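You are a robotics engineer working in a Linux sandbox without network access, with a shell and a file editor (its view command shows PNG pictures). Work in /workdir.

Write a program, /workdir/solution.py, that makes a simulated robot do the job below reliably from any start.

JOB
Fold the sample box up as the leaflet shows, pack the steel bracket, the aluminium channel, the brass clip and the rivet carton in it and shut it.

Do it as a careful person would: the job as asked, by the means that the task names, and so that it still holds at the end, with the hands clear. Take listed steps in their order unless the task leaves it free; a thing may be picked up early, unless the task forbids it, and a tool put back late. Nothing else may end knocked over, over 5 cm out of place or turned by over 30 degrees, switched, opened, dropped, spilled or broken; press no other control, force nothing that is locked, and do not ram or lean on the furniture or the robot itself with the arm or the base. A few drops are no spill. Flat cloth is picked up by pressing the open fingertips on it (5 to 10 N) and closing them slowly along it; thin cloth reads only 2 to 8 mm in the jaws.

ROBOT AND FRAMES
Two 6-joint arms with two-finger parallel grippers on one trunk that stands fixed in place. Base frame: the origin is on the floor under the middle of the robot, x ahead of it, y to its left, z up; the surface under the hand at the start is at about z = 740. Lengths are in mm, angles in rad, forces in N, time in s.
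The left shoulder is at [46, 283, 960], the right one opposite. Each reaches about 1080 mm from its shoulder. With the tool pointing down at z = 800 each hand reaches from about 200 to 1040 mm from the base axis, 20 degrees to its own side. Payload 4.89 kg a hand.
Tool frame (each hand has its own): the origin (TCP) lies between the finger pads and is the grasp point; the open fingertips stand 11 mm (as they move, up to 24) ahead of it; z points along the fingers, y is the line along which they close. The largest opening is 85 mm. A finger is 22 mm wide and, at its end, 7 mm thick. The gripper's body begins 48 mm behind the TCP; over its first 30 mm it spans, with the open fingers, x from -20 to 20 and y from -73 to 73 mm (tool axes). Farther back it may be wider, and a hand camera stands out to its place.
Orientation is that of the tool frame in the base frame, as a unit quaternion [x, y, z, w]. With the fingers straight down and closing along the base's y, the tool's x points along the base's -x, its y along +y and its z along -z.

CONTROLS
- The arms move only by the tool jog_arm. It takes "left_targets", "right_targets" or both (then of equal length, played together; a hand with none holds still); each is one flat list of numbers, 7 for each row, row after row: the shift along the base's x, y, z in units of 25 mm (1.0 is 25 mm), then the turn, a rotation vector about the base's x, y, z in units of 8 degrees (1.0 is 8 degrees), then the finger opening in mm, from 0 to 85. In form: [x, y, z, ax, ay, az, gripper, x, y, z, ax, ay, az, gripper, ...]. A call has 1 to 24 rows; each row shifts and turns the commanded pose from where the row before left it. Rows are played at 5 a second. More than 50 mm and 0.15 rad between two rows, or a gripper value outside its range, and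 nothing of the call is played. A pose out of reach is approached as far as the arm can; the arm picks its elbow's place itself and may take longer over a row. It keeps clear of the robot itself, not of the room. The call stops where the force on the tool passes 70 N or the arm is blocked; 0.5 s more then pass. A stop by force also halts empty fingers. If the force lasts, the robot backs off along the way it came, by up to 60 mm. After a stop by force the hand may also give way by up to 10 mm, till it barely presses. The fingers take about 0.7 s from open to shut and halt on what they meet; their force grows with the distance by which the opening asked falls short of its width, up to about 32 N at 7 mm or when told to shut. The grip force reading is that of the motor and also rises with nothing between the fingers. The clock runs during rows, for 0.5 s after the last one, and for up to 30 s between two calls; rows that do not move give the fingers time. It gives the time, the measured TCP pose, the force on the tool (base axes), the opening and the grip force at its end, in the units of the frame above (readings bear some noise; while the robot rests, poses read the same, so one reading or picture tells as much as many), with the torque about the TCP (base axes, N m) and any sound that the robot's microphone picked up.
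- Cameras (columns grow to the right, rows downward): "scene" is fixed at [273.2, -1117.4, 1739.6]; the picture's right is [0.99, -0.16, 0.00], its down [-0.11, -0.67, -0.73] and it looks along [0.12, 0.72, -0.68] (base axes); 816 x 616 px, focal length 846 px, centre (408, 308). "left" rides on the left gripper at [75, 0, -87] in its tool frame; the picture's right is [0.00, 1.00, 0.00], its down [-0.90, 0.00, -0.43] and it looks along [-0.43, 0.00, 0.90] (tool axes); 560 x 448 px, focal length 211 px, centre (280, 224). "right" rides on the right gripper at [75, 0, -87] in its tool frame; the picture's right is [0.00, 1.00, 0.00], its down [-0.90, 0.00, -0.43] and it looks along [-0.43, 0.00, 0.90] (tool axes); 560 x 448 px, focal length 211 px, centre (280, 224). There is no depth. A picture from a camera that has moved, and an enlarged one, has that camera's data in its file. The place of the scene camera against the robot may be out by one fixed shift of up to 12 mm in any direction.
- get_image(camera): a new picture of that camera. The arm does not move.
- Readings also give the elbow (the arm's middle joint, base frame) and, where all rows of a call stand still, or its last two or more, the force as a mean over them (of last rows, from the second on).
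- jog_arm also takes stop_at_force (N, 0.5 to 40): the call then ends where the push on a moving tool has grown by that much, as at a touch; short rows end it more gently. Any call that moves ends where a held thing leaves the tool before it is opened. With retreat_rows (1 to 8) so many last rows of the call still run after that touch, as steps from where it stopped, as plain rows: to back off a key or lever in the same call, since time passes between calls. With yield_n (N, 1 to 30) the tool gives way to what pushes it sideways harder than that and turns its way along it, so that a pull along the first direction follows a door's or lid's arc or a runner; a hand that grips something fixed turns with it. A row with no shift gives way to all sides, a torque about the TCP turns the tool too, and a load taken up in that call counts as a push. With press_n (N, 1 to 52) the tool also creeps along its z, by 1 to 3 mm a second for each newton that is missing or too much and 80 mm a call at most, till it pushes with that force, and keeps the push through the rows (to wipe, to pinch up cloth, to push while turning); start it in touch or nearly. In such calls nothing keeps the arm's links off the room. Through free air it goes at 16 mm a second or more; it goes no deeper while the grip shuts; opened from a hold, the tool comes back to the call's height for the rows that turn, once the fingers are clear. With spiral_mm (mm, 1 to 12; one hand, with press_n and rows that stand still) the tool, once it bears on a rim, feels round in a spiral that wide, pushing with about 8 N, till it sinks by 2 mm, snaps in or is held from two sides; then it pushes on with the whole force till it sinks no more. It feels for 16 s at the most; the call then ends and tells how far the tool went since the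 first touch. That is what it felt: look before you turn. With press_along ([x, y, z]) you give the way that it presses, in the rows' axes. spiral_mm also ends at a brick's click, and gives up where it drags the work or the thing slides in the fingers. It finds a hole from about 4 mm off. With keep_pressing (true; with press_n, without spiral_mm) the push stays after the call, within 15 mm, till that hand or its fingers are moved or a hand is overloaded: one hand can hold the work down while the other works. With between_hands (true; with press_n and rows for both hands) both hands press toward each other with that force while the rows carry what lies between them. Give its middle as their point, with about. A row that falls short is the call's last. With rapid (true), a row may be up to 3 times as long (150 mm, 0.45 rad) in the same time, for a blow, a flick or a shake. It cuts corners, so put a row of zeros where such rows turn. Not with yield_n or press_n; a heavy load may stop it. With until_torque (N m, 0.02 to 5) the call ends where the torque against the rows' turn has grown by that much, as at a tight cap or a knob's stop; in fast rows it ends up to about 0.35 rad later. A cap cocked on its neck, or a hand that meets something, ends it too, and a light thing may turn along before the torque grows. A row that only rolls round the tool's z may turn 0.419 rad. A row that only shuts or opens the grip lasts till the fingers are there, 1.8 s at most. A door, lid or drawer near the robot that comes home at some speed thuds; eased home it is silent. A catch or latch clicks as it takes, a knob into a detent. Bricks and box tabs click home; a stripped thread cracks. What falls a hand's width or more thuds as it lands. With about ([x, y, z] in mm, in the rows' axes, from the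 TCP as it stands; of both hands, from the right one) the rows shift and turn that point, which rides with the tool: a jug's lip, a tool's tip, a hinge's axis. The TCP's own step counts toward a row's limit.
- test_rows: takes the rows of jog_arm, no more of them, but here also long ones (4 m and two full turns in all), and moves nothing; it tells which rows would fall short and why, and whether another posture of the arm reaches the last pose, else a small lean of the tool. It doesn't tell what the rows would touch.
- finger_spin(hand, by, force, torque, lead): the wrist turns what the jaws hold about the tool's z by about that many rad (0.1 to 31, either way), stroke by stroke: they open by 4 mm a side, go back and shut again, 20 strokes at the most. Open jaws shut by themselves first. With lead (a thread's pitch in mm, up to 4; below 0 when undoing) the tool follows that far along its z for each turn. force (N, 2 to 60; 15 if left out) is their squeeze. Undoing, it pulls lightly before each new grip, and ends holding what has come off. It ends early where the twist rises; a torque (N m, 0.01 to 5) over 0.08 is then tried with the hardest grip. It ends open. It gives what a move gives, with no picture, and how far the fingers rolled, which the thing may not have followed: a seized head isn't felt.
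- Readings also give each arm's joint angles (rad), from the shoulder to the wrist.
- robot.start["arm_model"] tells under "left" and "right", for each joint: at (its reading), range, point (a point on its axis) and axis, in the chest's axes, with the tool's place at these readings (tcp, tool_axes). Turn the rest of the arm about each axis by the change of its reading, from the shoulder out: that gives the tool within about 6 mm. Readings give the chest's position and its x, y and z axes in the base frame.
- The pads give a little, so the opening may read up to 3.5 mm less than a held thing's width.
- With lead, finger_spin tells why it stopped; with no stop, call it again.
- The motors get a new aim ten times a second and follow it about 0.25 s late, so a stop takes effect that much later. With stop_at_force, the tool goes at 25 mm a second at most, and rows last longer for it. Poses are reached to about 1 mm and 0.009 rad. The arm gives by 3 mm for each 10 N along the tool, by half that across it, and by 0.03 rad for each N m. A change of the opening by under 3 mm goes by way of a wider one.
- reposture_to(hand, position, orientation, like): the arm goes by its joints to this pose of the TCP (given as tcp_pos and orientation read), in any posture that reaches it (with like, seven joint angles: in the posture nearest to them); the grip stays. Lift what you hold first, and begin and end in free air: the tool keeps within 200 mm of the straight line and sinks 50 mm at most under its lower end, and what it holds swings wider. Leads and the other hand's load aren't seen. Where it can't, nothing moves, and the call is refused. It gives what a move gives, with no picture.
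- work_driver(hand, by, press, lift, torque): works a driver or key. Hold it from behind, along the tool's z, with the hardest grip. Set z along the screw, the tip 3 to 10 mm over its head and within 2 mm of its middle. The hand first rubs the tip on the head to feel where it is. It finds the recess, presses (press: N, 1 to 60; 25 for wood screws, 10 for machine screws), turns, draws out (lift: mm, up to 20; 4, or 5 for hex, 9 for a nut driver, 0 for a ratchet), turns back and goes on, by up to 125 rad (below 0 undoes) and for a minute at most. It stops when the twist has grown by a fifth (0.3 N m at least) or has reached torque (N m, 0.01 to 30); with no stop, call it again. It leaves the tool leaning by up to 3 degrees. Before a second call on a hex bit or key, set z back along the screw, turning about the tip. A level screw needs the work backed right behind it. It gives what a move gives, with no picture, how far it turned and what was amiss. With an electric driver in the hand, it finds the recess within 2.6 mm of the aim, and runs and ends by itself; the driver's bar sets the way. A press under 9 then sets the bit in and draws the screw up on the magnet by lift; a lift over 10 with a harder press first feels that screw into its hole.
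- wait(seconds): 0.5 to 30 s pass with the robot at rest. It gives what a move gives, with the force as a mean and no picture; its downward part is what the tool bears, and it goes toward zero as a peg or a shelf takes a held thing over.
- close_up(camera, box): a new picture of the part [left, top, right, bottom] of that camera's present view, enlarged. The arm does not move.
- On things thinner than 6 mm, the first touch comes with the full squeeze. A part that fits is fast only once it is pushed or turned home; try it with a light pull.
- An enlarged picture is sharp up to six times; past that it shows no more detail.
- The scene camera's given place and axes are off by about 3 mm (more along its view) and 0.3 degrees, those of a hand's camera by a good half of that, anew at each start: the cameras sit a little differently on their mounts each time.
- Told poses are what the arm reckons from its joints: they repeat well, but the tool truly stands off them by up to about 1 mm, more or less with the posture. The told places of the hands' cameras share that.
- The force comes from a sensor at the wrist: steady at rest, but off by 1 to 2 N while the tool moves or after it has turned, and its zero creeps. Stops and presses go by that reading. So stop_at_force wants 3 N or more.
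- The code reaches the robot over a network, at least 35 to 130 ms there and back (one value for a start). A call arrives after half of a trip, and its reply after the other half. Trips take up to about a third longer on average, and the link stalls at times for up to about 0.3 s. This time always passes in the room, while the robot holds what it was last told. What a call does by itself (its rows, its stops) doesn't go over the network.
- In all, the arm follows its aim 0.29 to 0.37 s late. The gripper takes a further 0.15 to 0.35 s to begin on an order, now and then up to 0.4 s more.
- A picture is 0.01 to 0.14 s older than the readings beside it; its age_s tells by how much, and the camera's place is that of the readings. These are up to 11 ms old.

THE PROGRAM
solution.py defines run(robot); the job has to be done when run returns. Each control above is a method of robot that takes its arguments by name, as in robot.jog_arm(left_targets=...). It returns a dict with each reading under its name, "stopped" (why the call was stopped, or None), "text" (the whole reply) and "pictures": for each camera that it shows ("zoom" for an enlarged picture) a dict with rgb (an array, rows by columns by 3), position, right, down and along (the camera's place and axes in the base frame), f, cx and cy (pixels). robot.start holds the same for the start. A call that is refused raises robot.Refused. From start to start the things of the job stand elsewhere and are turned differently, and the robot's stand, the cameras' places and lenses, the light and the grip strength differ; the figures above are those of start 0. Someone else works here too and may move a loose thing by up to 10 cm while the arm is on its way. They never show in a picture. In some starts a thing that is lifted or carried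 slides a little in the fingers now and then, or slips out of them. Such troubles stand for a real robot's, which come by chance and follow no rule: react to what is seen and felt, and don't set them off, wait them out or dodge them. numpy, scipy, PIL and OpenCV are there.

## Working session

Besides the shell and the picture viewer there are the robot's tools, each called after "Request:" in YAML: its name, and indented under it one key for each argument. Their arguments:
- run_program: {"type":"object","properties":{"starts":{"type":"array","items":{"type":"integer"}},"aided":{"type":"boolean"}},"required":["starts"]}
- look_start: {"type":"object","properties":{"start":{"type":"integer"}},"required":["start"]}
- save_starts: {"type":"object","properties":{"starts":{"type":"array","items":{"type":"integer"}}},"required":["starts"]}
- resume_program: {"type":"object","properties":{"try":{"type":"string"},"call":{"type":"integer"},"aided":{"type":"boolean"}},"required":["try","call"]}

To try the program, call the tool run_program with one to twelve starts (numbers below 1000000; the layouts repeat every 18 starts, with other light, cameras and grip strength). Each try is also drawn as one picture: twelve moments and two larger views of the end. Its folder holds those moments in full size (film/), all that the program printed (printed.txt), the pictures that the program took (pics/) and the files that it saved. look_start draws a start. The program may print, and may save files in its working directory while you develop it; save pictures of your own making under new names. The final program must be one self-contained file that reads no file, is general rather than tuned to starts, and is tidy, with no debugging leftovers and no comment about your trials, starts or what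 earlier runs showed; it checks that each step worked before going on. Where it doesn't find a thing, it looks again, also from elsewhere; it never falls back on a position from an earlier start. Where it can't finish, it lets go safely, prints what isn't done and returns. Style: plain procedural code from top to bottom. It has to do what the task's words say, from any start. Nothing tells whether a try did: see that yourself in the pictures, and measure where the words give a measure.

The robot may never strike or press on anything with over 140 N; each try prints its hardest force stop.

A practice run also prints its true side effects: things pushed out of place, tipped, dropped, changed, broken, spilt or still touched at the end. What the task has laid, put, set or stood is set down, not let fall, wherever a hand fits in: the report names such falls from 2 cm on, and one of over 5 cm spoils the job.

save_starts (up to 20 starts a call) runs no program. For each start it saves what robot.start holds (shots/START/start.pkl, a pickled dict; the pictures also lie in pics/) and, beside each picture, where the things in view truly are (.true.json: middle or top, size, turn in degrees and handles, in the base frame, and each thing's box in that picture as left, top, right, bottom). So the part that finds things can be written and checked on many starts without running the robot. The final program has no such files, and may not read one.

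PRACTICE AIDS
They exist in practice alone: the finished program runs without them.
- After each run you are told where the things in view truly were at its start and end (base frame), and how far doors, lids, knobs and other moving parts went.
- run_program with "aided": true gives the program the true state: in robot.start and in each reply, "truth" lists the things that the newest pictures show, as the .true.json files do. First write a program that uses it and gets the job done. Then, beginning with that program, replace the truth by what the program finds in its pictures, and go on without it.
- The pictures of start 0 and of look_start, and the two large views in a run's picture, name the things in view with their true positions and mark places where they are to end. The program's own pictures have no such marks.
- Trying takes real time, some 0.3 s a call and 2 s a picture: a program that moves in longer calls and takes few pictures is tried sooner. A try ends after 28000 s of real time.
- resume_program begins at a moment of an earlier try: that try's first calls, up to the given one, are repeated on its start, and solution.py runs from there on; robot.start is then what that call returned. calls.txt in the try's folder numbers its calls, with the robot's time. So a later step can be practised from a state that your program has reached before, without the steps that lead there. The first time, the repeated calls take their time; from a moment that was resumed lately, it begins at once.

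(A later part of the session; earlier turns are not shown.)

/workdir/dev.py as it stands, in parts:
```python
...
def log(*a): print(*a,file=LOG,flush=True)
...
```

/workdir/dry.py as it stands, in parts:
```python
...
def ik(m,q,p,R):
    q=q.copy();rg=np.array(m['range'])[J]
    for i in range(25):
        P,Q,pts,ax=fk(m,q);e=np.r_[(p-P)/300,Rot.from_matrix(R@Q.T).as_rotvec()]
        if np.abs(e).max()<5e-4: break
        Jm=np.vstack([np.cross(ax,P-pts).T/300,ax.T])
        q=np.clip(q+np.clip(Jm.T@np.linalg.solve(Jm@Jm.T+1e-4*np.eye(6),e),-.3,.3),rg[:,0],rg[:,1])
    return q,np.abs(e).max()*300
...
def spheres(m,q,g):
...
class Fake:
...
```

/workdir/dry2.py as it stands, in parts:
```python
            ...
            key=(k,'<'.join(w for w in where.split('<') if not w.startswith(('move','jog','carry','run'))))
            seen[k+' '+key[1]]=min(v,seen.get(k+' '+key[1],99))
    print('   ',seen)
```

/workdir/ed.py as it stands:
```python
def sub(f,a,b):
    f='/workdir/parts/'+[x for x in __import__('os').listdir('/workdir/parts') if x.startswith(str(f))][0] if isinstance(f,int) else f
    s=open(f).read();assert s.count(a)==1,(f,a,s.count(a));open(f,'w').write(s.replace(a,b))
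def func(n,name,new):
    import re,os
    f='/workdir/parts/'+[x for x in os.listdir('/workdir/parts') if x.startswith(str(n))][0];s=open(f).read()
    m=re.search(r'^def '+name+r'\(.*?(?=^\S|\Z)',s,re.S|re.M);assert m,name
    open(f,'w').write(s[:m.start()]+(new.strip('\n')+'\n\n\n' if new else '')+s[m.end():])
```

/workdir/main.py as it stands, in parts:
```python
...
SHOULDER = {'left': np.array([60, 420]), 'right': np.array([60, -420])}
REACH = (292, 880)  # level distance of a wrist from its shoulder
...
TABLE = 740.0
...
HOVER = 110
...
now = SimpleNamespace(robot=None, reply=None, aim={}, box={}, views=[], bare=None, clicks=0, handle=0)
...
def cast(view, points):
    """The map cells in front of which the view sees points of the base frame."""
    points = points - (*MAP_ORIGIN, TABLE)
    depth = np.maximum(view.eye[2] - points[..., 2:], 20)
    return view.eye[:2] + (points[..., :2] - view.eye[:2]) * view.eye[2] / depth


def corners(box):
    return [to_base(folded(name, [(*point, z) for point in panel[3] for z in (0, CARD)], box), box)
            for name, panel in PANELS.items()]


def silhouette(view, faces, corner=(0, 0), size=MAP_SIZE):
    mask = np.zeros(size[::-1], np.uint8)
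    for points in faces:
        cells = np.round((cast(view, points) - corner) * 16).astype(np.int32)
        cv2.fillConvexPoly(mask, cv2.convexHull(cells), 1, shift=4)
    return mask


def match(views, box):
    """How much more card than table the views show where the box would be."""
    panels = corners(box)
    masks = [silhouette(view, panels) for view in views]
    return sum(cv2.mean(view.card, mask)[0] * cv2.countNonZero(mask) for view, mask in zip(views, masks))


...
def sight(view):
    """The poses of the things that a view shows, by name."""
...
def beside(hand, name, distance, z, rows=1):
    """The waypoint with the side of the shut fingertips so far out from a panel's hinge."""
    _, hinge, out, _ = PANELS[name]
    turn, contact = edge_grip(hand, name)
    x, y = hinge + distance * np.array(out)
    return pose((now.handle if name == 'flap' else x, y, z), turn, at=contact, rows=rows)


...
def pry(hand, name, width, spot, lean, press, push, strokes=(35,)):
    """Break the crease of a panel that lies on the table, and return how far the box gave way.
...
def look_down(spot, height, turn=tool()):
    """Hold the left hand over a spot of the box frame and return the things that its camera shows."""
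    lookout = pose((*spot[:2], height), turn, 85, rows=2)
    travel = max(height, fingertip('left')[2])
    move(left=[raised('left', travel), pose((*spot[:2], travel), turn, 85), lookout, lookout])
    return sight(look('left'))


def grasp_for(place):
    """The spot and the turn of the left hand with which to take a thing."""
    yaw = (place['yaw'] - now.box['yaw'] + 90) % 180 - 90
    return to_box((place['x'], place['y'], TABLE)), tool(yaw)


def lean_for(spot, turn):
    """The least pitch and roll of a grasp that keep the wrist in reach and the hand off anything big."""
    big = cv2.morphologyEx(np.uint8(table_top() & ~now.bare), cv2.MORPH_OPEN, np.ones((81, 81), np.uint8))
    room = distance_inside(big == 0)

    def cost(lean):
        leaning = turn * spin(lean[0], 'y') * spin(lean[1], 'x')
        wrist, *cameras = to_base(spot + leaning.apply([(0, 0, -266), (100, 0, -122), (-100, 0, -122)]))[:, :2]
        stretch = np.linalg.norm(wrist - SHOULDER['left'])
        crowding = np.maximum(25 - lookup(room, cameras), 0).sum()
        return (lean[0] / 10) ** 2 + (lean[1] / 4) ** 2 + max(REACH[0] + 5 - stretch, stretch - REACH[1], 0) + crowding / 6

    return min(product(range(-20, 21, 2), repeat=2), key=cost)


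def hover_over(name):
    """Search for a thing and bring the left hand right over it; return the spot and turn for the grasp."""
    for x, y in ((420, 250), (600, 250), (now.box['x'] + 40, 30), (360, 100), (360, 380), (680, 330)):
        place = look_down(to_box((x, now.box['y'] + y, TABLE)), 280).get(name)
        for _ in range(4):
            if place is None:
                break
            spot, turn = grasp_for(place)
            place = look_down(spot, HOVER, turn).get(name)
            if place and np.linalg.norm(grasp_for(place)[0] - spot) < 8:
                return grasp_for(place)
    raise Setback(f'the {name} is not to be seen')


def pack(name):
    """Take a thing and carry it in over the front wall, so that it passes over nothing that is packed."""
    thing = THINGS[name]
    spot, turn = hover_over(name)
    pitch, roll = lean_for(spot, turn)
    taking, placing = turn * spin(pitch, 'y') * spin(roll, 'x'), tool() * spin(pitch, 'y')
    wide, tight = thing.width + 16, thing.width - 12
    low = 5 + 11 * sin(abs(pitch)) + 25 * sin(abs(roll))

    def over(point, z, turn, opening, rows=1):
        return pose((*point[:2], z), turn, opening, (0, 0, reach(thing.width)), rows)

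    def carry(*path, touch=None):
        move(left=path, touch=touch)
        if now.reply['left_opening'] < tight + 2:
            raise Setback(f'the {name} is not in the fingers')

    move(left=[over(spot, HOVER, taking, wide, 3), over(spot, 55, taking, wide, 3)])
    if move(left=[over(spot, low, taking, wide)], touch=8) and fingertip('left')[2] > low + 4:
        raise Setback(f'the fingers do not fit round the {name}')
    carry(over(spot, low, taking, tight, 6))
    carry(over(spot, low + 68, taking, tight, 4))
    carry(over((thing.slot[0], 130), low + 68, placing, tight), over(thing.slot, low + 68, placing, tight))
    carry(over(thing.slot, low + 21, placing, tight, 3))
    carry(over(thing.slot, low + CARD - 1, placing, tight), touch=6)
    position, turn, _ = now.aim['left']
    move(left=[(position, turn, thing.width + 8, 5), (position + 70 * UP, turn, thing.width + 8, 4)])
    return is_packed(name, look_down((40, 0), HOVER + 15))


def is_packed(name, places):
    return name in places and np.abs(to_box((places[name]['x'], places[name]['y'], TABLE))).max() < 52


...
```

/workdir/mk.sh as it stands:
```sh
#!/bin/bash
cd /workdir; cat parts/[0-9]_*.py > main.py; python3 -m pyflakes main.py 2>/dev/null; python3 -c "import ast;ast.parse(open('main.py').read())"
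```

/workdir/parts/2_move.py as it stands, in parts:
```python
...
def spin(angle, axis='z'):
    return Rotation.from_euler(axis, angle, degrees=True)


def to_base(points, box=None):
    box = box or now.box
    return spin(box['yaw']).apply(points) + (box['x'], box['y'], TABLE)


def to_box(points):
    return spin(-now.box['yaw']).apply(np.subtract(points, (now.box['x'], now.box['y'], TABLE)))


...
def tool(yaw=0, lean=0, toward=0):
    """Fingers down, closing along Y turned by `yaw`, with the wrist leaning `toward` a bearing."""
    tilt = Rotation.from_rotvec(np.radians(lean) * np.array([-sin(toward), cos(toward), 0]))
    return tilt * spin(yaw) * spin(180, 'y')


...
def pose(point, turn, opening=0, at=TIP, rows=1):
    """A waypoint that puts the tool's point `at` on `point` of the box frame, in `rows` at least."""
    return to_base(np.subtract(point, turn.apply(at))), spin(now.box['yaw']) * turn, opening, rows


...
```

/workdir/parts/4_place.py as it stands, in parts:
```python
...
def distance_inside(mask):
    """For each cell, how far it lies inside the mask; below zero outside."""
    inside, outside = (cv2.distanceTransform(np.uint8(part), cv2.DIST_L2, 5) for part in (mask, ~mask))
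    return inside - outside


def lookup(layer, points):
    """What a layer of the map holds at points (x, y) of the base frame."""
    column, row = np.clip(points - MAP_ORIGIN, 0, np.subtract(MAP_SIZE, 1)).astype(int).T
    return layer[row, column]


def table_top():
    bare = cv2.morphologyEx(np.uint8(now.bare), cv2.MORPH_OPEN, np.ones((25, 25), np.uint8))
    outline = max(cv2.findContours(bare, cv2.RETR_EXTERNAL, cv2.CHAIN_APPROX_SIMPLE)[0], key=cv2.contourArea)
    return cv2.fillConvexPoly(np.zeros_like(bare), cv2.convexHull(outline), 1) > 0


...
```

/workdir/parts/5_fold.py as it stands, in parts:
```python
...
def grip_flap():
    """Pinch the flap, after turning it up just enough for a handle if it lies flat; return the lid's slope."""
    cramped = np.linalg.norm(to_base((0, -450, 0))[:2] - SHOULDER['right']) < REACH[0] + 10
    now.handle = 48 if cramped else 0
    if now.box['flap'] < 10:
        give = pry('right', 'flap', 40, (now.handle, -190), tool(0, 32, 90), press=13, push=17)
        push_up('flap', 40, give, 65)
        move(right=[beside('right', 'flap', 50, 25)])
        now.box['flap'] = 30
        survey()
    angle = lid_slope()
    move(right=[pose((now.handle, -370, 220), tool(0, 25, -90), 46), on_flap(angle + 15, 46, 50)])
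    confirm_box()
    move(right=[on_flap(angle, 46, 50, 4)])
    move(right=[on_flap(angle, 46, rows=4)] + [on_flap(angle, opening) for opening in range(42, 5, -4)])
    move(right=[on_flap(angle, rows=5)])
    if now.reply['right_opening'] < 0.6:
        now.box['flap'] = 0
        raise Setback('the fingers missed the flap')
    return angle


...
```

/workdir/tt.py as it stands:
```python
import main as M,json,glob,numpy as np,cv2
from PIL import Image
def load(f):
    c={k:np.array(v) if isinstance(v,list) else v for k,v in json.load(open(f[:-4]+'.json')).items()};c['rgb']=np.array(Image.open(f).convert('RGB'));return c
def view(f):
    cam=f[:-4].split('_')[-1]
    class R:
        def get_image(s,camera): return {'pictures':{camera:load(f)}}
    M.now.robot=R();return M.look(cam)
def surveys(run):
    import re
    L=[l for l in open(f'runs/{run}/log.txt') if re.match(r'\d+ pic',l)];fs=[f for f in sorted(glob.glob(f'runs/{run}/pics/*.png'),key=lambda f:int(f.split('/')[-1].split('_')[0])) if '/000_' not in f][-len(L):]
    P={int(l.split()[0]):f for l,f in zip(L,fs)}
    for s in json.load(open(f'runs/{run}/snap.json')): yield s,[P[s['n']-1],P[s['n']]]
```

```bash
cd /workdir && python3 - <<'E'
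from ed import *
sub(5,"give = pry('right', 'flap', 40, (now.handle, -190), tool(0, 32, 90), press=13, push=17)","lean = tool(0, 32 if now.box['far back ear'] > 45 else 42, 90)\n        give = pry('right', 'flap', 40, (now.handle, -190), lean, press=13, push=17)")
func(6,'lean_for','')
func(6,'grasp_for','''
def spot_of(place):
    return to_box((place['x'], place['y'], TABLE))


def leaning(yaw, pitch, roll=0):
    return tool(yaw) * spin(pitch, 'y') * spin(roll, 'x')


def grasp_for(place):
    """The yaw of a grasp, and the least pitch and roll that keep the wrist in reach and the hand off anything big."""
    yaw = (place['yaw'] - now.box['yaw'] + 90) % 180 - 90
    big = cv2.morphologyEx(np.uint8(table_top() & ~now.bare), cv2.MORPH_OPEN, np.ones((81, 81), np.uint8))
    room = distance_inside(big == 0)

    def cost(grasp):
        parts = leaning(*grasp).apply([(0, 0, -266), (100, 0, -122), (-100, 0, -122)])
        wrist, *cameras = to_base(spot_of(place) + parts)[:, :2]
        stretch = np.linalg.norm(wrist - SHOULDER['left'])
        strain = max(REACH[0] + 5 - stretch, stretch - REACH[1], 0)
        crowding = np.maximum(25 - lookup(room, cameras), 0).sum()
        return (grasp[1] / 10) ** 2 + (grasp[2] / 4) ** 2 + strain + crowding / 6

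    return min(product([yaw], range(-20, 21, 2), range(-20, 21, 2)), key=cost)
''')
sub(6,'''            spot, turn = grasp_for(place)
            place = look_down(spot, HOVER, turn).get(name)
            if place and np.linalg.norm(grasp_for(place)[0] - spot) < 8:
                return grasp_for(place)''','''            spot = spot_of(place)
            place = look_down(spot, HOVER, leaning(*grasp_for(place))).get(name)
            if place and np.linalg.norm(spot_of(place) - spot) < 8:
                return place''')
sub(6,"; return the spot and turn for the grasp.","; return the thing's pose.")
sub(6,'''    spot, turn = hover_over(name)
    pitch, roll = lean_for(spot, turn)
    taking, placing = turn * spin(pitch, 'y') * spin(roll, 'x'), tool() * spin(pitch, 'y')
''','''    place = hover_over(name)
    spot, (yaw, pitch, roll) = spot_of(place), grasp_for(place)
    taking, placing = leaning(yaw, pitch, roll), leaning(0, pitch)
''')
sub(6,"np.abs(to_box((places[name]['x'], places[name]['y'], TABLE))).max()","np.abs(spot_of(places[name])).max()")
sub('dry2.py',"seen[k+' '+key[1]]=min(v,seen.get(k+' '+key[1],99))","kk=k+' '+key[1].split('<')[-1].split(':')[0];seen[kk]=min(v,seen.get(kk,99))")
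E
./mk.sh; python3 dry2.py 1 | tail -1 & python3 dry2.py 12 13 | grep "{"; wait; cat > solution.py <<'E'
import sys; sys.path.insert(0,'/workdir')
from dev import *
E
cat > sum.sh <<'E'
#!/bin/bash
for d in runs/$1*; do echo "== $d"; grep -E "PLAN|SAY|out of reach|^STEP|^SURVEY" $d/log.txt | sed -E 's/^STEP [0-9]+ (fold (up|in|and lock)|pack|shut) the /\n/; s/^SURVEY ([0-9]+) box\([^)]*\)/ #\1/; s/ tilt0//; s/(far|near) front ear:[0-9]+\/(89|90|91)//g; s/inner wall:90\/8[4-6]//; s/wall top:90\/9[4-6]//; s/flap:[0-9]+\/(29|3[0-3])//; s/ err\(-?[0-2]\.[0-9],-?[0-2]\.[0-9],-?0\.[0-9]\)//' | cut -c1-150 | tr '\n' ' ' | sed 's/  */ /g'; echo; done
E
chmod +x sum.sh
```

```text
    {'arms grip_flap': -14, 'table slide_box': 10, 'table make_room': 10, 'leaf fold_side': 4, 'arms fold_ear': 6, 'self fold_ear': 8, 'leaf fold_wing': 10}
    {'table slide_box': 10, 'table make_room': 10, 'self make_room': 5}
    {'table slide_box': 10, 'table make_room': 10}
```

Request:
run_program:
  starts: [18,19,20,30]
  aided: true

```text
start 18: the program ran to its end; ended at 625 s after 316 calls; force stops 0; side effects: none; picture: runs/047_start18/film.png
truly, at the start (base frame, mm): sample box middle [460.0, -190.0, 741.0], turned -178.0 degrees; steel bracket middle [378.0, 75.0, 749.0], turned 72.0 degrees; sample box inside top [460.0, -191.0, 743.0], turned -178.0 degrees; aluminium channel middle [320.0, 60.0, 749.0], turned 0.0 degrees; brass clip middle [443.0, 52.0, 749.0], turned -106.0 degrees; rivet carton middle [441.0, 207.0, 749.0], turned -161.0 degrees; box leaflet middle [748.0, -268.0, 873.0], turned -72.0 degrees; sample box left back ear middle [569.0, -296.0, 741.0], turned to 0.0 degrees (shut 90.0, open 0.0); sample box left side middle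 [565.0, -186.0, 741.0], turned to 0.0 degrees (shut 90.0, open 0.0); sample box back wall middle [464.0, -300.0, 741.0], turned to -0.0 degrees (shut 90.0, open 0.0); sample box left lid wing middle [564.0, -405.0, 741.0], turned to 0.0 degrees (shut 90.0, open 0.0); sample box left front ear middle [561.0, -73.0, 741.0], turned to -0.0 degrees (shut 90.0, open 0.0); sample box lid middle [468.0, -406.0, 741.0], turned to 0.0 degrees (shut 90.0, open 0.0); sample box front wall middle [456.0, -79.0, 741.0], turned to -0.0 degrees (shut 90.0, open 0.0); sample box right back ear middle [359.0, -304.0, 741.0], turned to 0.0 degrees (shut 90.0, open 0.0); sample box right side middle [354.0, -194.0, 741.0], turned to 0.0 degrees (shut 90.0, open 0.0)
truly, at the end (base frame, mm): sample box inside top [461.0, -178.0, 743.0], turned -174.0 degrees; sample box wall top middle [452.0, -93.0, 789.0], turned to 92.8 degrees (shut 90.0, open 0.0); sample box lid flap middle [453.0, -101.0, 770.0], turned to 87.0 degrees (shut 90.0, open 0.0); sample box front wall middle [451.0, -89.0, 766.0], turned to 89.4 degrees (shut 90.0, open 0.0); sample box inner wall middle [452.0, -97.0, 766.0], turned to 86.4 degrees (shut 90.0, open 0.0); sample box lid middle [461.0, -183.0, 789.0], turned to 92.6 degrees (shut 90.0, open 0.0); sample box left side middle [541.0, -167.0, 766.0], turned to 91.0 degrees (shut 90.0, open 0.0); sample box back wall middle [470.0, -263.0, 766.0], turned to 87.5 degrees (shut 90.0, open 0.0); sample box right lid wing middle [386.0, -188.0, 771.0], turned to 94.8 degrees (shut 90.0, open 0.0); sample box right side middle [380.0, -184.0, 766.0], turned to 91.4 degrees (shut 90.0, open 0.0); box leaflet middle [748.0, -268.0, 873.0], turned -72.0 degrees
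truly, parts that move: sample box left back ear turns from 90 (shut) to 0 (open) degrees: 0 at the start, -68.2 to 170.2 on the way, 91.5 at the end; sample box left side turns from 90 (shut) to 0 (open) degrees: 0 at the start, 0 to 157.6 on the way, 91 at the end; sample box back wall turns from 90 (shut) to 0 (open) degrees: -0 at the start, -0.2 to 90.7 on the way, 87.5 at the end; sample box left lid wing turns from 90 (shut) to 0 (open) degrees: 0 at the start, 0 to 170.9 on the way, 95.6 at the end; sample box left front ear turns from 90 (shut) to 0 (open) degrees: -0 at the start, -68.3 to 166.2 on the way, 89.6 at the end; sample box lid turns from 90 (shut) to 0 (open) degrees: 0 at the start, -0.3 to 92.6 on the way, 92.6 at the end; sample box front wall turns from 90 (shut) to 0 (open) degrees: -0 at the start, -0 to 90.6 on the way, 89.4 at the end; sample box right back ear turns from 90 (shut) to 0 (open) degrees: 0 at the start, -71.2 to 170.8 on the way, 91.5 at the end
The box is folded, packed and shut.

start 19: the program ran to its end; ended at 80 s after 44 calls; force stops 0; side effects: none; picture: runs/047_start19/film.png
truly, at the start (base frame, mm): sample box middle [351.0, -284.0, 741.0], turned 174.0 degrees; steel bracket middle [305.0, -54.0, 749.0], turned -7.0 degrees; sample box inside top [351.0, -286.0, 743.0], turned 174.0 degrees; aluminium channel middle [389.0, 143.0, 749.0], turned 31.0 degrees; brass clip middle [547.0, 145.0, 749.0], turned -164.0 degrees; rivet carton middle [320.0, 29.0, 749.0], turned -79.0 degrees; box leaflet middle [668.0, -340.0, 873.0], turned -82.0 degrees; sample box left side middle [456.0, -295.0, 741.0], turned to 0.0 degrees (shut 90.0, open 0.0); sample box left front ear middle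 [468.0, -184.0, 741.0], turned to -0.0 degrees (shut 90.0, open 0.0); sample box left back ear middle [444.0, -405.0, 741.0], turned to 0.0 degrees (shut 90.0, open 0.0); sample box front wall middle [363.0, -174.0, 741.0], turned to -0.0 degrees (shut 90.0, open 0.0); sample box wall top middle [366.0, -147.0, 741.0], turned to -0.0 degrees (shut 90.0, open 0.0); sample box left lid wing middle [423.0, -513.0, 741.0], turned to 0.0 degrees (shut 90.0, open 0.0); sample box back wall middle [339.0, -394.0, 741.0], turned to -0.0 degrees (shut 90.0, open 0.0); sample box inner wall middle [368.0, -120.0, 741.0], turned to 0.0 degrees (shut 90.0, open 0.0); sample box lid middle [328.0, -499.0, 741.0], turned to 0.0 degrees (shut 90.0, open 0.0)
truly, at the end (base frame, mm): sample box middle [349.0, -284.0, 741.0], turned 174.0 degrees; steel bracket middle [305.0, -54.0, 749.0], turned -7.0 degrees; sample box inside top [349.0, -286.0, 743.0], turned 174.0 degrees; aluminium channel middle [389.0, 143.0, 749.0], turned 31.0 degrees; brass clip middle [547.0, 145.0, 749.0], turned -164.0 degrees; rivet carton middle [320.0, 29.0, 749.0], turned -79.0 degrees; sample box left front ear middle [458.0, -189.0, 766.0], turned to -37.9 degrees (shut 90.0, open 0.0); sample box lid middle [326.0, -499.0, 742.0], turned to -0.0 degrees (shut 90.0, open 0.0); sample box front wall middle [361.0, -174.0, 742.0], turned to 0.0 degrees (shut 90.0, open 0.0); sample box wall top middle [364.0, -147.0, 742.0], turned to -0.0 degrees (shut 90.0, open 0.0); sample box left lid wing middle [421.0, -513.0, 742.0], turned to -0.0 degrees (shut 90.0, open 0.0); sample box inner wall middle [367.0, -120.0, 742.0], turned to -0.0 degrees (shut 90.0, open 0.0); sample box left side middle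 [429.0, -293.0, 766.0], turned to 93.1 degrees (shut 90.0, open 0.0); sample box left back ear middle [434.0, -398.0, 766.0], turned to -37.9 degrees (shut 90.0, open 0.0); sample box lid flap middle [316.0, -600.0, 741.0], turned to 0.0 degrees (shut 90.0, open 0.0); sample box back wall middle [337.0, -394.0, 742.0], turned to 0.0 degrees (shut 90.0, open 0.0)
truly, parts that move: sample box left side turns from 90 (shut) to 0 (open) degrees: 0 at the start, 0 to 157.9 on the way, 93.1 at the end; sample box left front ear turns from 90 (shut) to 0 (open) degrees: -0 at the start, -69.1 to -0 on the way, -37.9 at the end; sample box left back ear turns from 90 (shut) to 0 (open) degrees: 0 at the start, -69 to 0 on the way, -37.9 at the end; sample box front wall turns from 90 (shut) to 0 (open) degrees: -0 at the start, -0 to -0 on the way, 0 at the end; sample box wall top turns from 90 (shut) to 0 (open) degrees: -0 at the start, -0 to -0 on the way, -0 at the end; sample box left lid wing turns from 90 (shut) to 0 (open) degrees: 0 at the start, 0 to 0 on the way, -0 at the end; sample box back wall turns from 90 (shut) to 0 (open) degrees: -0 at the start, -0 to 0.1 on the way, 0 at the end; sample box inner wall turns from 90 (shut) to 0 (open) degrees: 0 at the start, 0 to 0 on the way, -0 at the end
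Setback while trying to fold up the near side: a hand fell short by 101 mm
Setback while trying to fold up the near side: a hand fell short by 81 mm
Setback while trying to fold up the near side: a hand fell short by 80 mm
Setback while trying to fold up the near side: a hand fell short by 101 mm
Stopped: could not fold up the near side. Not done: fold up the near side, fold in the far front ear, fold in the near front ear, fold and lock the front wall, fold in the far back ear, fold in the near back ear, fold up the back wall, fold in the far wing, fold in the near wing, fold in the flap, pack the steel bracket, pack the aluminium channel, pack the brass clip, pack the rivet carton, shut the box

start 20: the program ran to its end; ended at 757 s after 399 calls; force stops 1, the hardest at 70 N; side effects: none; picture: runs/047_start20/film.png
truly, at the start (base frame, mm): sample box middle [388.0, -233.0, 741.0], turned -163.0 degrees; steel bracket middle [427.0, 33.0, 749.0], turned 150.0 degrees; sample box inside top [389.0, -235.0, 743.0], turned -163.0 degrees; aluminium channel middle [402.0, 171.0, 749.0], turned -152.0 degrees; brass clip middle [503.0, 170.0, 749.0], turned 44.0 degrees; rivet carton middle [296.0, 48.0, 749.0], turned -14.0 degrees; box leaflet middle [701.0, -221.0, 873.0], turned -74.0 degrees; sample box left lid wing middle [543.0, -416.0, 741.0], turned to 0.0 degrees (shut 90.0, open 0.0); sample box left back ear middle [521.0, -308.0, 741.0], turned to 0.0 degrees (shut 90.0, open 0.0); sample box left side middle [490.0, -203.0, 741.0], turned to 0.0 degrees (shut 90.0, open 0.0); sample box lid middle [451.0, -440.0, 741.0], turned to 0.0 degrees (shut 90.0, open 0.0); sample box back wall middle [420.0, -339.0,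 741.0], turned to -0.0 degrees (shut 90.0, open 0.0); sample box left front ear middle [457.0, -95.0, 741.0], turned to -0.0 degrees (shut 90.0, open 0.0); sample box lid flap middle [480.0, -537.0, 741.0], turned to 0.0 degrees (shut 90.0, open 0.0); sample box inner wall middle [341.0, -75.0, 741.0], turned to 0.0 degrees (shut 90.0, open 0.0); sample box right lid wing middle [360.0, -471.0, 741.0], turned to 0.0 degrees (shut 90.0, open 0.0)
truly, at the end (base frame, mm): sample box inside top [460.0, -250.0, 743.0], turned -177.0 degrees; sample box wall top middle [456.0, -165.0, 790.0], turned to 90.4 degrees (shut 90.0, open 0.0); sample box lid flap middle [456.0, -173.0, 770.0], turned to 87.2 degrees (shut 90.0, open 0.0); sample box front wall middle [456.0, -161.0, 766.0], turned to 89.4 degrees (shut 90.0, open 0.0); sample box inner wall middle [456.0, -168.0, 766.0], turned to 88.8 degrees (shut 90.0, open 0.0); sample box lid middle [460.0, -255.0, 789.0], turned to 92.4 degrees (shut 90.0, open 0.0); sample box left lid wing middle [535.0, -248.0, 771.0], turned to 94.3 degrees (shut 90.0, open 0.0); sample box left side middle [541.0, -244.0, 766.0], turned to 91.1 degrees (shut 90.0, open 0.0); sample box back wall middle [464.0, -336.0, 766.0], turned to 87.7 degrees (shut 90.0, open 0.0); box leaflet middle [701.0, -221.0, 873.0], turned -74.0 degrees; sample box right lid wing middle [384.0, -255.0, 771.0], turned to 95.0 degrees (shut 90.0, open 0.0); sample box right side middle [379.0, -252.0, 766.0], turned to 91.3 degrees (shut 90.0, open 0.0)
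truly, parts that move: sample box left lid wing turns from 90 (shut) to 0 (open) degrees: 0 at the start, 0 to 168.4 on the way, 94.3 at the end; sample box left back ear turns from 90 (shut) to 0 (open) degrees: 0 at the start, -69.4 to 171.9 on the way, 94.8 at the end; sample box left side turns from 90 (shut) to 0 (open) degrees: 0 at the start, 0 to 158 on the way, 91.1 at the end; sample box lid turns from 90 (shut) to 0 (open) degrees: 0 at the start, -0.3 to 92.4 on the way, 92.4 at the end; sample box back wall turns from 90 (shut) to 0 (open) degrees: -0 at the start, -0.1 to 90.7 on the way, 87.7 at the end; sample box left front ear turns from 90 (shut) to 0 (open) degrees: -0 at the start, -69.4 to 168.3 on the way, 89.6 at the end; sample box lid flap turns from 90 (shut) to 0 (open) degrees: 0 at the start, 0 to 113.9 on the way, 87.2 at the end; sample box inner wall turns from 90 (shut) to 0 (open) degrees: 0 at the start, 0 to 110.5 on the way, 88.8 at the end
Setback while trying to fold up the near side: stopped in row 4 (right hand): the force on the tool passed its limit at 70 N (the readings are from after the stop); the commanded pose is now the measured one
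Could not pack the brass clip yet.
Could not pack the brass clip yet.
Could not pack the brass clip yet.
The box is folded, packed and shut.

start 30: the program ran to its end; ended at 599 s after 316 calls; force stops 0; side effects: none; picture: runs/047_start30/film.png
truly, at the start (base frame, mm): sample box middle [496.0, -86.0, 741.0], turned 153.0 degrees; steel bracket middle [710.0, 73.0, 749.0], turned 49.0 degrees; sample box inside top [495.0, -87.0, 743.0], turned 153.0 degrees; aluminium channel middle [491.0, 165.0, 749.0], turned -107.0 degrees; brass clip middle [621.0, 127.0, 749.0], turned 37.0 degrees; rivet carton middle [395.0, 229.0, 749.0], turned -101.0 degrees; box leaflet middle [785.0, -222.0, 873.0], turned -94.0 degrees; sample box left back ear middle [541.0, -232.0, 741.0], turned to 0.0 degrees (shut 90.0, open 0.0); sample box left side middle [590.0, -133.0, 741.0], turned to 0.0 degrees (shut 90.0, open 0.0); sample box left lid wing middle [483.0, -325.0, 741.0], turned to 0.0 degrees (shut 90.0, open 0.0); sample box back wall middle [446.0, -185.0, 741.0], turned to -0.0 degrees (shut 90.0, open 0.0); sample box left front ear middle [641.0, -32.0, 741.0], turned to -0.0 degrees (shut 90.0, open 0.0); sample box lid middle [399.0, -279.0, 741.0], turned to 0.0 degrees (shut 90.0, open 0.0); sample box front wall middle [545.0, 13.0, 741.0], turned to -0.0 degrees (shut 90.0, open 0.0); sample box wall top middle [558.0, 38.0, 741.0], turned to -0.0 degrees (shut 90.0, open 0.0); sample box right back ear middle [352.0, -137.0, 741.0], turned to 0.0 degrees (shut 90.0, open 0.0)
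truly, at the end (base frame, mm): sample box middle [504.0, -136.0, 741.0], turned 177.0 degrees; steel bracket middle [541.0, -169.0, 752.0], turned 87.0 degrees; sample box inside top [504.0, -138.0, 743.0], turned 177.0 degrees; aluminium channel middle [472.0, -170.0, 752.0], turned -93.0 degrees; brass clip middle [544.0, -101.0, 752.0], turned 87.0 degrees; rivet carton middle [479.0, -108.0, 752.0], turned 177.0 degrees; sample box lid flap middle [488.0, -432.0, 817.0], turned to 57.0 degrees (shut 90.0, open 0.0); sample box left lid wing middle [568.0, -350.0, 795.0], turned to 94.5 degrees (shut 90.0, open 0.0); sample box wall top middle [508.0, -53.0, 789.0], turned to 93.5 degrees (shut 90.0, open 0.0); sample box lid middle [492.0, -348.0, 776.0], turned to 0.5 degrees (shut 90.0, open 0.0); sample box right lid wing middle [417.0, -342.0, 795.0], turned to 96.0 degrees (shut 90.0, open 0.0); sample box front wall middle [508.0, -50.0, 766.0], turned to 89.4 degrees (shut 90.0, open 0.0); sample box inner wall middle [508.0, -57.0, 765.0], turned to 85.7 degrees (shut 90.0, open 0.0); sample box right front ear middle [457.0, -50.0, 765.0], turned to 89.6 degrees (shut 90.0, open 0.0); sample box left side middle [585.0, -141.0, 766.0], turned to 90.6 degrees (shut 90.0, open 0.0); sample box left back ear middle [554.0, -219.0, 765.0], turned to 96.5 degrees (shut 90.0, open 0.0)
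truly, parts that move: sample box left back ear turns from 90 (shut) to 0 (open) degrees: 0 at the start, -68.5 to 171.5 on the way, 96.5 at the end; sample box left side turns from 90 (shut) to 0 (open) degrees: 0 at the start, 0 to 157.7 on the way, 90.6 at the end; sample box left lid wing turns from 90 (shut) to 0 (open) degrees: 0 at the start, 0 to 167.7 on the way, 94.5 at the end; sample box back wall turns from 90 (shut) to 0 (open) degrees: -0 at the start, -0.2 to 16 on the way, 15.2 at the end; sample box left front ear turns from 90 (shut) to 0 (open) degrees: -0 at the start, -68.5 to 167 on the way, 89.6 at the end; sample box lid turns from 90 (shut) to 0 (open) degrees: 0 at the start, -0.4 to 15.4 on the way, 0.5 at the end; sample box front wall turns from 90 (shut) to 0 (open) degrees: -0 at the start, -0 to 90.7 on the way, 89.4 at the end; sample box wall top turns from 90 (shut) to 0 (open) degrees: -0 at the start, -0 to 97.9 on the way, 93.5 at the end
Setback while trying to shut the box: the box has been moved
Setback while trying to shut the box: the box has been moved
Setback while trying to shut the box: the box has been moved
Setback while trying to shut the box: the box has been moved
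Stopped: could not shut the box. Not done: shut the box
```

```bash
cd /workdir; ./sum.sh 047
```

```text
== runs/047_start18
 #4 #7 far side PLAN (405.2,-200.9,0.0) #25 #37 #57 near side #78 far front ear #89 near front ear #100 far front ear:90/94 near side:88/94 front wall #128 far back ear #139 near back ear PLAN (458.5,-181.9,6.0) #151 #162 near back ear:95/-40 back wall #177 near back ear:90/-40 lid:0/5 far wing #197 near wing #218 flap #233 steel bracket aluminium channel brass clip rivet carton box #316 far back ear:90/96 far wing:90/96 near wing:90/95 SAY The box is folded, packed and shut. 
== runs/047_start19
 #4 #7 far side #27 near side PLAN (402.8,-244.7,-12.0) ! left hand out of reach, approached as far as the arm can: row 11 (row 11: the arm would meet the other arm; short by 18.0 mm and 0.035 rad) | rig SAY Setback while trying to fold up the near side: a hand fell short by 101 mm #31 PLAN (397.1,-243.7,-12.0) ! left hand out of reach, approached as far as the arm can: row 11 (row 11: the arm would meet the other arm; short by 18.0 mm and 0.035 rad) | rig SAY Setback while trying to fold up the near side: a hand fell short by 81 mm #35 PLAN (397.1,-244.7,-12.0) ! left hand out of reach, approached as far as the arm can: row 11 (row 11: the arm would meet the other arm; short by 18.0 mm and 0.035 rad) | rig SAY Setback while trying to fold up the near side: a hand fell short by 80 mm #39 PLAN (397.1,-244.7,-12.0) ! left hand out of reach, approached as far as the arm can: row 11 (row 11: the arm would meet the other arm; short by 18.0 mm and 0.035 rad) | rig SAY Setback while trying to fold up the near side: a hand fell short by 101 mm #43 SAY Stopped: could not fold up the near side. Not done: fold up the near side, fold in the far front ear, fold in the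 near front ear, fold and lock th 
== runs/047_start20
 #4 #7 far side PLAN (383.7,-212.8,-6.0) #24 #36 #56 near side PLAN (397.2,-201.3,0.0) #68 SAY Setback while trying to fold up the near side: stopped in row 4 (right hand): the force on the tool passed its limit at 70 N (the readings are fro #81 #101 far front ear PLAN (410.3,-264.3,12.0) #113 #124 near front ear #135 front wall #163 far back ear #174 near back ear PLAN (474.6,-235.8,9.0) #186 #197 near back ear:95/-40 back wall #212 near back ear:90/-40 far wing PLAN (457.1,-248.8,3.0) #224 near back ear:90/-40 #245 near back ear:90/95 near wing #265 near back ear:90/95 flap #280 near back ear:90/95 steel bracket aluminium channel brass clip SAY Could not pack the brass clip yet. SAY Could not pack the brass clip yet. SAY Could not pack the brass clip yet. rivet carton box #399 far back ear:90/95 near back ear:90/95 far wing:90/94 near wing:90/95 SAY The box is folded, packed and shut. 
== runs/047_start30
 #4 #7 far side PLAN (482.3,-137.4,0.0) #25 #37 #57 near side PLAN (496.3,-138.4,-3.0) #69 #90 far front ear #101 near front ear #112 far front ear:100/94 near side:87/94 front wall #140 near side:90/86 far back ear #151 far side:94/90 near back ear #162 far side:94/90 far back ear:105/97 near back ear:95/-39 back wall #177 far side:94/90 far back ear:105/97 near back ear:95/-39 far wing #197 far side:94/90 far back ear:105/97 near wing #218 far side:94/90 far back ear:105/97 flap #233 flap:67/57 far side:94/90 far back ear:105/97 steel bracket aluminium channel brass clip rivet carton box SAY Setback while trying to shut the box: the box has been moved #297 flap:67/57 far side:94/90 far back ear:105/97 SAY Setback while trying to shut the box: the box has been moved #303 flap:67/57 far side:94/90 far back ear:105/97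 SAY Setback while trying to shut the box: the box has been moved #309 flap:67/57 far side:94/90 far back ear:105/97 SAY Setback while trying to shut the box: the box has been moved #315 flap:67/57 far side:94/90 far back ear:105/97 SAY Stopped: could not shut the box. Not done: shut the box 
```

```bash
cd /workdir && grep -B9 -A3 "passed its limit" runs/047_start20/log.txt | grep -v " pic " | cut -c1-190 | head -12; grep -A2 "^76 \|^77 " runs/047_start20/calls.txt | head -3; ls runs/047_start20/film | tr '\n' ' '; cat >> tt.py <<'E'
def pics(run):
    import re
    L=[l for l in open(f'runs/{run}/log.txt') if re.match(r'\d+ pic',l)];fs=[f for f in sorted(glob.glob(f'runs/{run}/pics/*.png'),key=lambda f:int(f.split('/')[-1].split('_')[0])) if '/000_' not in f]
    if len(fs)!=len(L): print('count',len(fs),len(L))
    return [(int(l.split()[0]),l.split()[-1],f) for l,f in zip(L,fs[-len(L):])]
def show(f,c,half=130,k=1.5):
    v=view(f);w=np.s_[int(950+c[1]-half):int(950+c[1]+half),max(0,int(c[0]-100-half)):int(c[0]-100+half)]
    b=np.dstack([v.odd[w]*255,(v.card[w]+1)*127,v.seen[w]*128]).astype(np.uint8).transpose(1,0,2);n=int(260*k)
    return np.hstack([cv2.resize(load(f)['rgb'][60:320,150:410],(n,n),interpolation=cv2.INTER_CUBIC),cv2.resize(b,(n,n))])
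E
python3 - <<'E'
from tt import *
P=pics('047_start20');Q=[p for p in P if p[1].count('<')==1 and 'pack' in p[1]]
print([(p[0],list(M.sight(view(p[2])))) for p in Q])
R=[p for p in P if 68<p[0]<78]
a=np.hstack([cv2.resize(load(p[2])['rgb'],(390,312)) for p in R])
Image.fromarray(np.vstack([a,show(Q[2][2],(460,-250))])).save('pics/a.png')
E
```

```text
72 t122 pin:537<pry:554<fold_side:611 l(49.9,-0.0,6.7) e(-0.1,0.1,1.7) F(-0.5,0.9,5.0) g0.0
73 t124 pin:538<pry:554<fold_side:611 r(-146.4,-0.8,6.3) e(-0.5,-0.6,-0.7) F(-0.1,0.6,0.1) g0.0
74 t126 pry:555<fold_side:611 r(-146.8,-0.9,0.0) e(-0.9,-0.7,4.0) F(0.3,0.0,-0.4) g0.0
75 t127 pry:558<fold_side:611 l(50.0,-0.2,5.3) e(-0.1,0.2,13.1) F(-6.9,3.8,32.2) g0.0 r(-142.5,0.5,1.2) e(0.3,0.4,0.2) F(0.2,0.0,-0.5) g0.0
76 t129 pry:565<fold_side:611 r(-139.0,0.2,1.2) e(-4.7,0.2,0.0) F(-11.9,-0.5,3.9) g0.0
77 t130 pry:572<fold_side:611 r(-138.1,0.2,1.0) e(-5.8,0.2,0.1) F(-14.8,-0.9,7.5) g0.0
78 t132 pry:580<fold_side:611 r(-138.2,0.8,0.0) e(0.2,0.8,1.5) F(0.8,0.8,0.0) g0.0
   ! stopped in row 4 (right hand): the force on the tool passed its limit at 70 N (the readings are from after the stop); the commanded pose is now the measured one
SAY Setback while trying to fold up the near side: stopped in row 4 (right hand): the force on the tool passed its limit at 70 N (the readings are from after the stop); the commanded pose is
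79 t135 stand_back:385<survey:401 l(40.8,120.1,225.3) e(0.8,0.1,-0.7) F(-0.2,-0.5,-0.6) g84.8 r(40.4,-230.3,225.8) e(0.4,-0.3,-0.2) F(0.3,0.2,-0.6) g85.3
   T  far side=90;
76 128.7 s jog_arm
77 129.7 s jog_arm
78 131.5 s jog_arm
00_0s.png 01_35s.png 02_62s.png 03_100s.png 04_127s.png 05_188s.png 06_240s.png 07_336s.png 08_419s.png 09_581s.png 10_681s.png 11_757s.png [(294, ['steel bracket']), (308, ['aluminium channel', 'steel bracket']), (322, ['aluminium channel', 'steel bracket']), (336, ['aluminium channel', 'steel bracket']), (350, ['aluminium channel', 'steel bracket']), (364, ['brass clip', 'aluminium channel', 'steel bracket']), (378, ['aluminium channel', 'steel bracket', 'rivet carton'])]
```

View /workdir/pics/a.png

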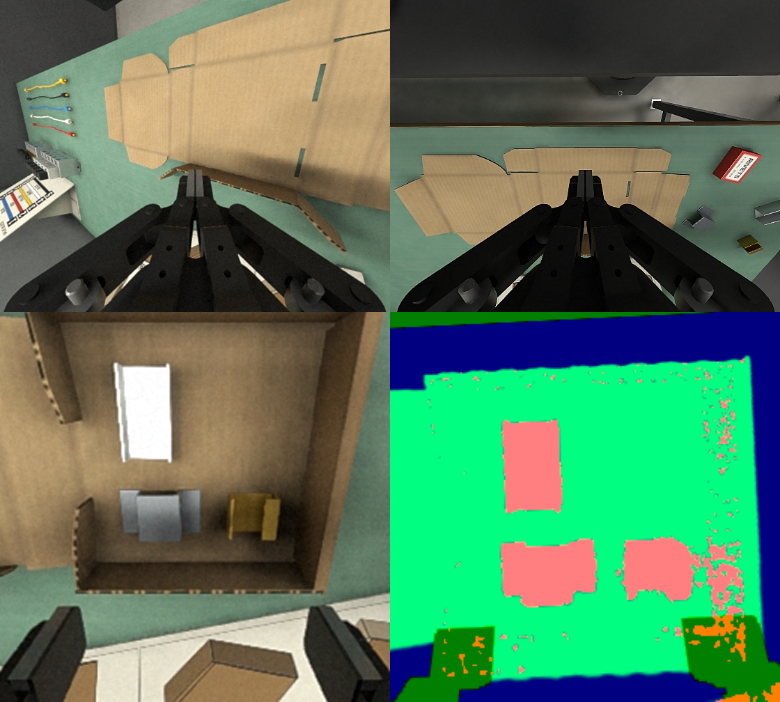

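```bash
cd /workdir && python3 - <<'E'
from tt import *
for run in ('047_start18','047_start20','047_start30','044_start3'):
    P=pics(run);Q=[p for p in P if p[1].count('<')==1 and 'pack' in p[1]];S=json.load(open(f'runs/{run}/snap.json'))
    M.now.box=[s for s in S if s['n']<Q[-1][0]][-1]['box'];v=view(Q[-1][2])
    def st(x,y,z):
        c=M.cast(v,M.to_base([(a,b,h) for a in np.linspace(*x,12) for b in np.linspace(*y,12) for h in np.linspace(*z,4)])).astype(int);t=v.tint[c[:,1],c[:,0]]
        return f"L{np.exp(np.median(v.light[c[:,1],c[:,0]])):.0f} off{np.percentile(t@(.34,.94),(3,50,97)).round(2)} br{np.percentile(t@(2.15,-.79),(3,50,97)).round(1)}"
    print(run)
    for k,a in dict(wall=((20,60),(76,76),(5,40)),floor=((20,60),(64,74),(3,3)),mid=((2,12),(-40,40),(3,3)),clip=((32,48),(28,52),(5,5)),brack=((28,48),(-38,-18),(22,22)),flange=((28,48),(-8,-2),(4,4)),chan=((-50,-12),(-43,-25),(4,4))).items(): print('  ',k,st(*a))
E
```

```text
047_start18
   wall L41 off[-0.17 -0.02 -0.01] br[1.  1.1 1.5]
   floor L64 off[-0.89 -0.28 -0.01] br[1.  1.3 2.1]
   mid L131 off[-0.02 -0.01  0.  ] br[1. 1. 1.]
   clip L103 off[-0.51 -0.48 -0.14] br[1.2 1.5 1.6]
   brack L128 off[0.21 0.21 0.22] br[0.3 0.3 0.3]
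   flange L92 off[0.21 0.22 0.23] br[0.3 0.3 0.3]
   chan L259 off[0.18 0.2  0.2 ] br[0.4 0.4 0.4]
047_start20
   wall L20 off[-0.29 -0.11  0.05] br[1.  1.3 1.6]
   floor L22 off[-0.56 -0.11 -0.  ] br[1.  1.3 1.9]
   mid L117 off[-0.02  0.    0.03] br[1.  1.  1.1]
   clip L50 off[-0.9  -0.6  -0.34] br[1.4 1.7 2.2]
   brack L99 off[0.21 0.23 0.25] br[0.3 0.3 0.4]
   flange L67 off[0.2  0.23 0.25] br[0.3 0.3 0.4]
   chan L258 off[0.21 0.24 0.25] br[0.4 0.4 0.4]
047_start30
   wall L32 off[-0.27 -0.11  0.04] br[1.  1.4 1.7]
   floor L39 off[-0.08 -0.02  0.04] br[1.  1.1 1.2]
   mid L97 off[-0.02 -0.    0.16] br[1.  1.  2.3]
   clip L45 off[-0.84 -0.61 -0.38] br[1.5 1.8 2.2]
   brack L92 off[0.2  0.23 0.25] br[0.3 0.3 0.4]
   flange L59 off[0.19 0.23 0.25] br[0.3 0.3 0.4]
   chan L238 off[0.22 0.23 0.24] br[0.3 0.3 0.3]
count 21 20
044_start3
   wall L32 off[-0.18 -0.11  0.01] br[1.  1.3 1.5]
   floor L39 off[-0.06 -0.03  0.01] br[1.  1.1 1.1]
   mid L103 off[-0.02  0.    0.02] br[1.  1.  1.2]
   clip L48 off[-1.05 -0.64 -0.45] br[1.5 1.7 2.3]
   brack L92 off[0.22 0.23 0.25] br[0.3 0.3 0.3]
   flange L66 off[0.21 0.23 0.25] br[0.3 0.3 0.4]
   chan L248 off[0.23 0.23 0.24] br[0.3 0.3 0.3]
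```

```bash
cd /workdir && python3 - <<'E'
from dry import *
import main as M
F=Fake(1);M.now.box={**dict.fromkeys(M.PANELS,0),'x':350,'y':-284,'yaw':-6}
def cl(L,R):
    S=[]
    for h,w in zip(M.HANDS,(L,R)):
        q=F.q[h]
        for _ in range(3): q,e=ik(F.m[h],q,w[0],w[1].as_matrix())
        S.append(spheres(F.m[h],q,0)[0])
    A,B=S;d=cdist(A[:,:3],B[:,:3])-A[:,3:]-B[:,3];a,b=np.unravel_index(d.argmin(),d.shape);return round(d.min()),M.to_box(A[a,:3]).round().tolist(),M.to_box(B[b,:3]).round().tolist()
for hd,px in ((0,0),(48,48),(-48,0),(-48,-48),(0,40),(48,0)):
  M.now.handle=hd
  for lean in ((32,90),(42,90),(36,70),(42,60),(50,90)):
    r=[cl(M.pose((px,-190,zl),M.tool(0,*lean)),M.beside('right','flap',d,zr)) for zl,zr,d in ((170,170,46),(110,110,46),(110,40,46),(5,110,46),(5,2,35),(5,25,15))]
    print(hd,px,lean,[x[0] for x in r],min(r)[1:] if hd==0==px else '')
E
python3 - <<'E'
from tt import *
def mis(views,skip,er):
    panels=[p for p,k in zip(M.corners(M.now.box),M.PANELS) if not(skip and k=='flap' and M.now.box['back wall']>3)]
    return [int(np.sum((v.card<-.5)&(cv2.erode(M.silhouette(v,panels),np.ones((er,er),np.uint8))>0))) for v in views]
for run in ('047_start18','047_start30'):
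    P=[p for p in pics(run) if 'confirm' in p[1]];S=json.load(open(f'runs/{run}/snap.json'))
    for a,b in list(zip(P[::2],P[1::2]))[:15]:
        M.now.box=B=[s for s in S if s['n']<a[0]][-1]['box'];V=[view(a[2]),view(b[2])];r=mis(V,0,13),mis(V,1,13);m=[]
        for d in ((30,0),(-30,0),(0,30),(0,-30)): M.now.box={**B,'x':B['x']+d[0],'y':B['y']+d[1]};m.append(max(mis(V,1,13)))
        print(run[-2:],a[1].split('<')[-1],*r,m)
E
```

```text
0 0 (32, 90) [12, 1, 1, 52, 43, 30] ([-80.0, -125.0, 213.0], [-157.0, -93.0, 220.0])
0 0 (42, 90) [4, -2, -2, 64, 62, 49] ([-80.0, -108.0, 201.0], [-157.0, -93.0, 220.0])
0 0 (36, 70) [36, 23, 23, 63, 49, 38] ([-54.0, -118.0, 225.0], [-157.0, -93.0, 220.0])
0 0 (42, 60) [53, 41, 41, 75, 58, 48] ([-34.0, -110.0, 227.0], [-157.0, -93.0, 220.0])
0 0 (50, 90) [-1, 0, 0, 74, 75, 64] ([-80.0, -97.0, 248.0], [-157.0, -93.0, 220.0])
48 48 (32, 90) [54, 54, 56, 89, 43, 30] 
48 48 (42, 90) [60, 56, 56, 102, 62, 49] 
48 48 (36, 70) [60, 60, 59, 110, 49, 38] 
48 48 (42, 60) [69, 69, 61, 124, 58, 48] 
48 48 (50, 90) [55, 56, 56, 109, 76, 64] 
-48 0 (32, 90) [-1, -14, -14, 48, 49, 45] 
-48 0 (42, 90) [-8, -13, -13, 58, 59, 60] 
-48 0 (36, 70) [24, 11, 11, 54, 55, 57] 
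-48 0 (42, 60) [43, 30, 30, 66, 67, 69] 
-48 0 (50, 90) [-9, -7, -7, 70, 70, 71] 
-48 -48 (32, 90) [-38, -58, -58, 12, 12, 13] 
-48 -48 (42, 90) [-53, -56, -56, 33, 33, 33] 
-48 -48 (36, 70) [-18, -37, -37, 27, 28, 29] 
-48 -48 (42, 60) [-2, -17, -17, 34, 35, 36] 
-48 -48 (50, 90) [-57, -43, -43, 53, 53, 52] 
0 40 (32, 90) [49, 38, 38, 82, 52, 41] 
0 40 (42, 90) [42, 36, 36, 88, 69, 57] 
0 40 (36, 70) [74, 62, 62, 93, 66, 57] 
0 40 (42, 60) [88, 81, 71, 108, 79, 71] 
0 40 (50, 90) [37, 38, 38, 97, 83, 71] 
48 0 (32, 90) [23, 15, 15, 53, 54, 45] 
48 0 (42, 90) [15, 10, 10, 71, 72, 61] 
48 0 (36, 70) [46, 36, 36, 73, 50, 39] 
48 0 (42, 60) [62, 53, 53, 84, 51, 41] 
48 0 (50, 90) [10, 10, 10, 80, 81, 74] 
18 make_room:500 [0, 0] [0, 0] [3282, 4369, 248, 4868]
18 make_room:500 [0, 0] [0, 0] [10056, 9166, 4687, 4383]
18 fold_side:611 [128, 72] [128, 72] [10855, 10524, 3431, 1751]
18 fold_side:611 [186, 7] [186, 7] [7720, 12571, 4118, 5568]
18 fold_ear:635 [42, 0] [42, 0] [5714, 9114, 6477, 630]
18 fold_ear:635 [32, 0] [32, 0] [3196, 9159, 7508, 494]
18 fold_front:652 [0, 0] [0, 0] [3108, 10258, 6293, 200]
18 fold_ear:635 [0, 0] [0, 0] [8600, 8621, 4591, 2027]
18 make_room:500 [0, 0] [0, 0] [9547, 7971, 4630, 4890]
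18 fold_ear:635 [0, 0] [0, 0] [6280, 8536, 4211, 2295]
18 raise_back:730 [0, 0] [0, 0] [9273, 7957, 4627, 4032]
18 fold_wing:743 [0, 0] [0, 0] [12156, 5592, 1499, 3332]
18 fold_wing:743 [0, 0] [0, 0] [5886, 10258, 5615, 2012]
18 fold_flap:754 [0, 0] [0, 0] [5635, 8101, 946, 1243]
18 shut:896 [36, 226] [36, 226] [12534, 10100, 4043, 6647]
30 make_room:500 [0, 0] [0, 0] [4073, 351, 140, 4533]
30 make_room:500 [41, 0] [41, 0] [10506, 4952, 6515, 5631]
30 fold_side:611 [139, 66] [139, 66] [10642, 9108, 3131, 1645]
30 make_room:500 [21, 0] [21, 0] [12187, 8139, 5611, 5527]
30 fold_side:611 [141, 0] [141, 0] [7288, 12620, 3643, 6029]
30 fold_ear:635 [146, 0] [146, 0] [5414, 9507, 5932, 873]
30 fold_ear:635 [51, 0] [51, 0] [3121, 9484, 6532, 788]
30 fold_front:652 [21, 0] [21, 0] [3589, 10192, 5435, 195]
30 fold_ear:635 [0, 22] [0, 22] [8125, 8923, 5077, 2255]
30 fold_ear:635 [0, 1] [0, 1] [6997, 8189, 5392, 2808]
30 raise_back:730 [0, 0] [0, 0] [10318, 8180, 5529, 4988]
30 fold_wing:743 [0, 0] [0, 0] [11638, 5803, 1868, 2710]
30 fold_wing:743 [0, 101] [0, 0] [4886, 10822, 6347, 2190]
30 fold_flap:754 [0, 136] [0, 0] [5791, 7503, 833, 1172]
30 shut:896 [0, 2235] [0, 2235] [13392, 10832, 6292, 9267]
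```

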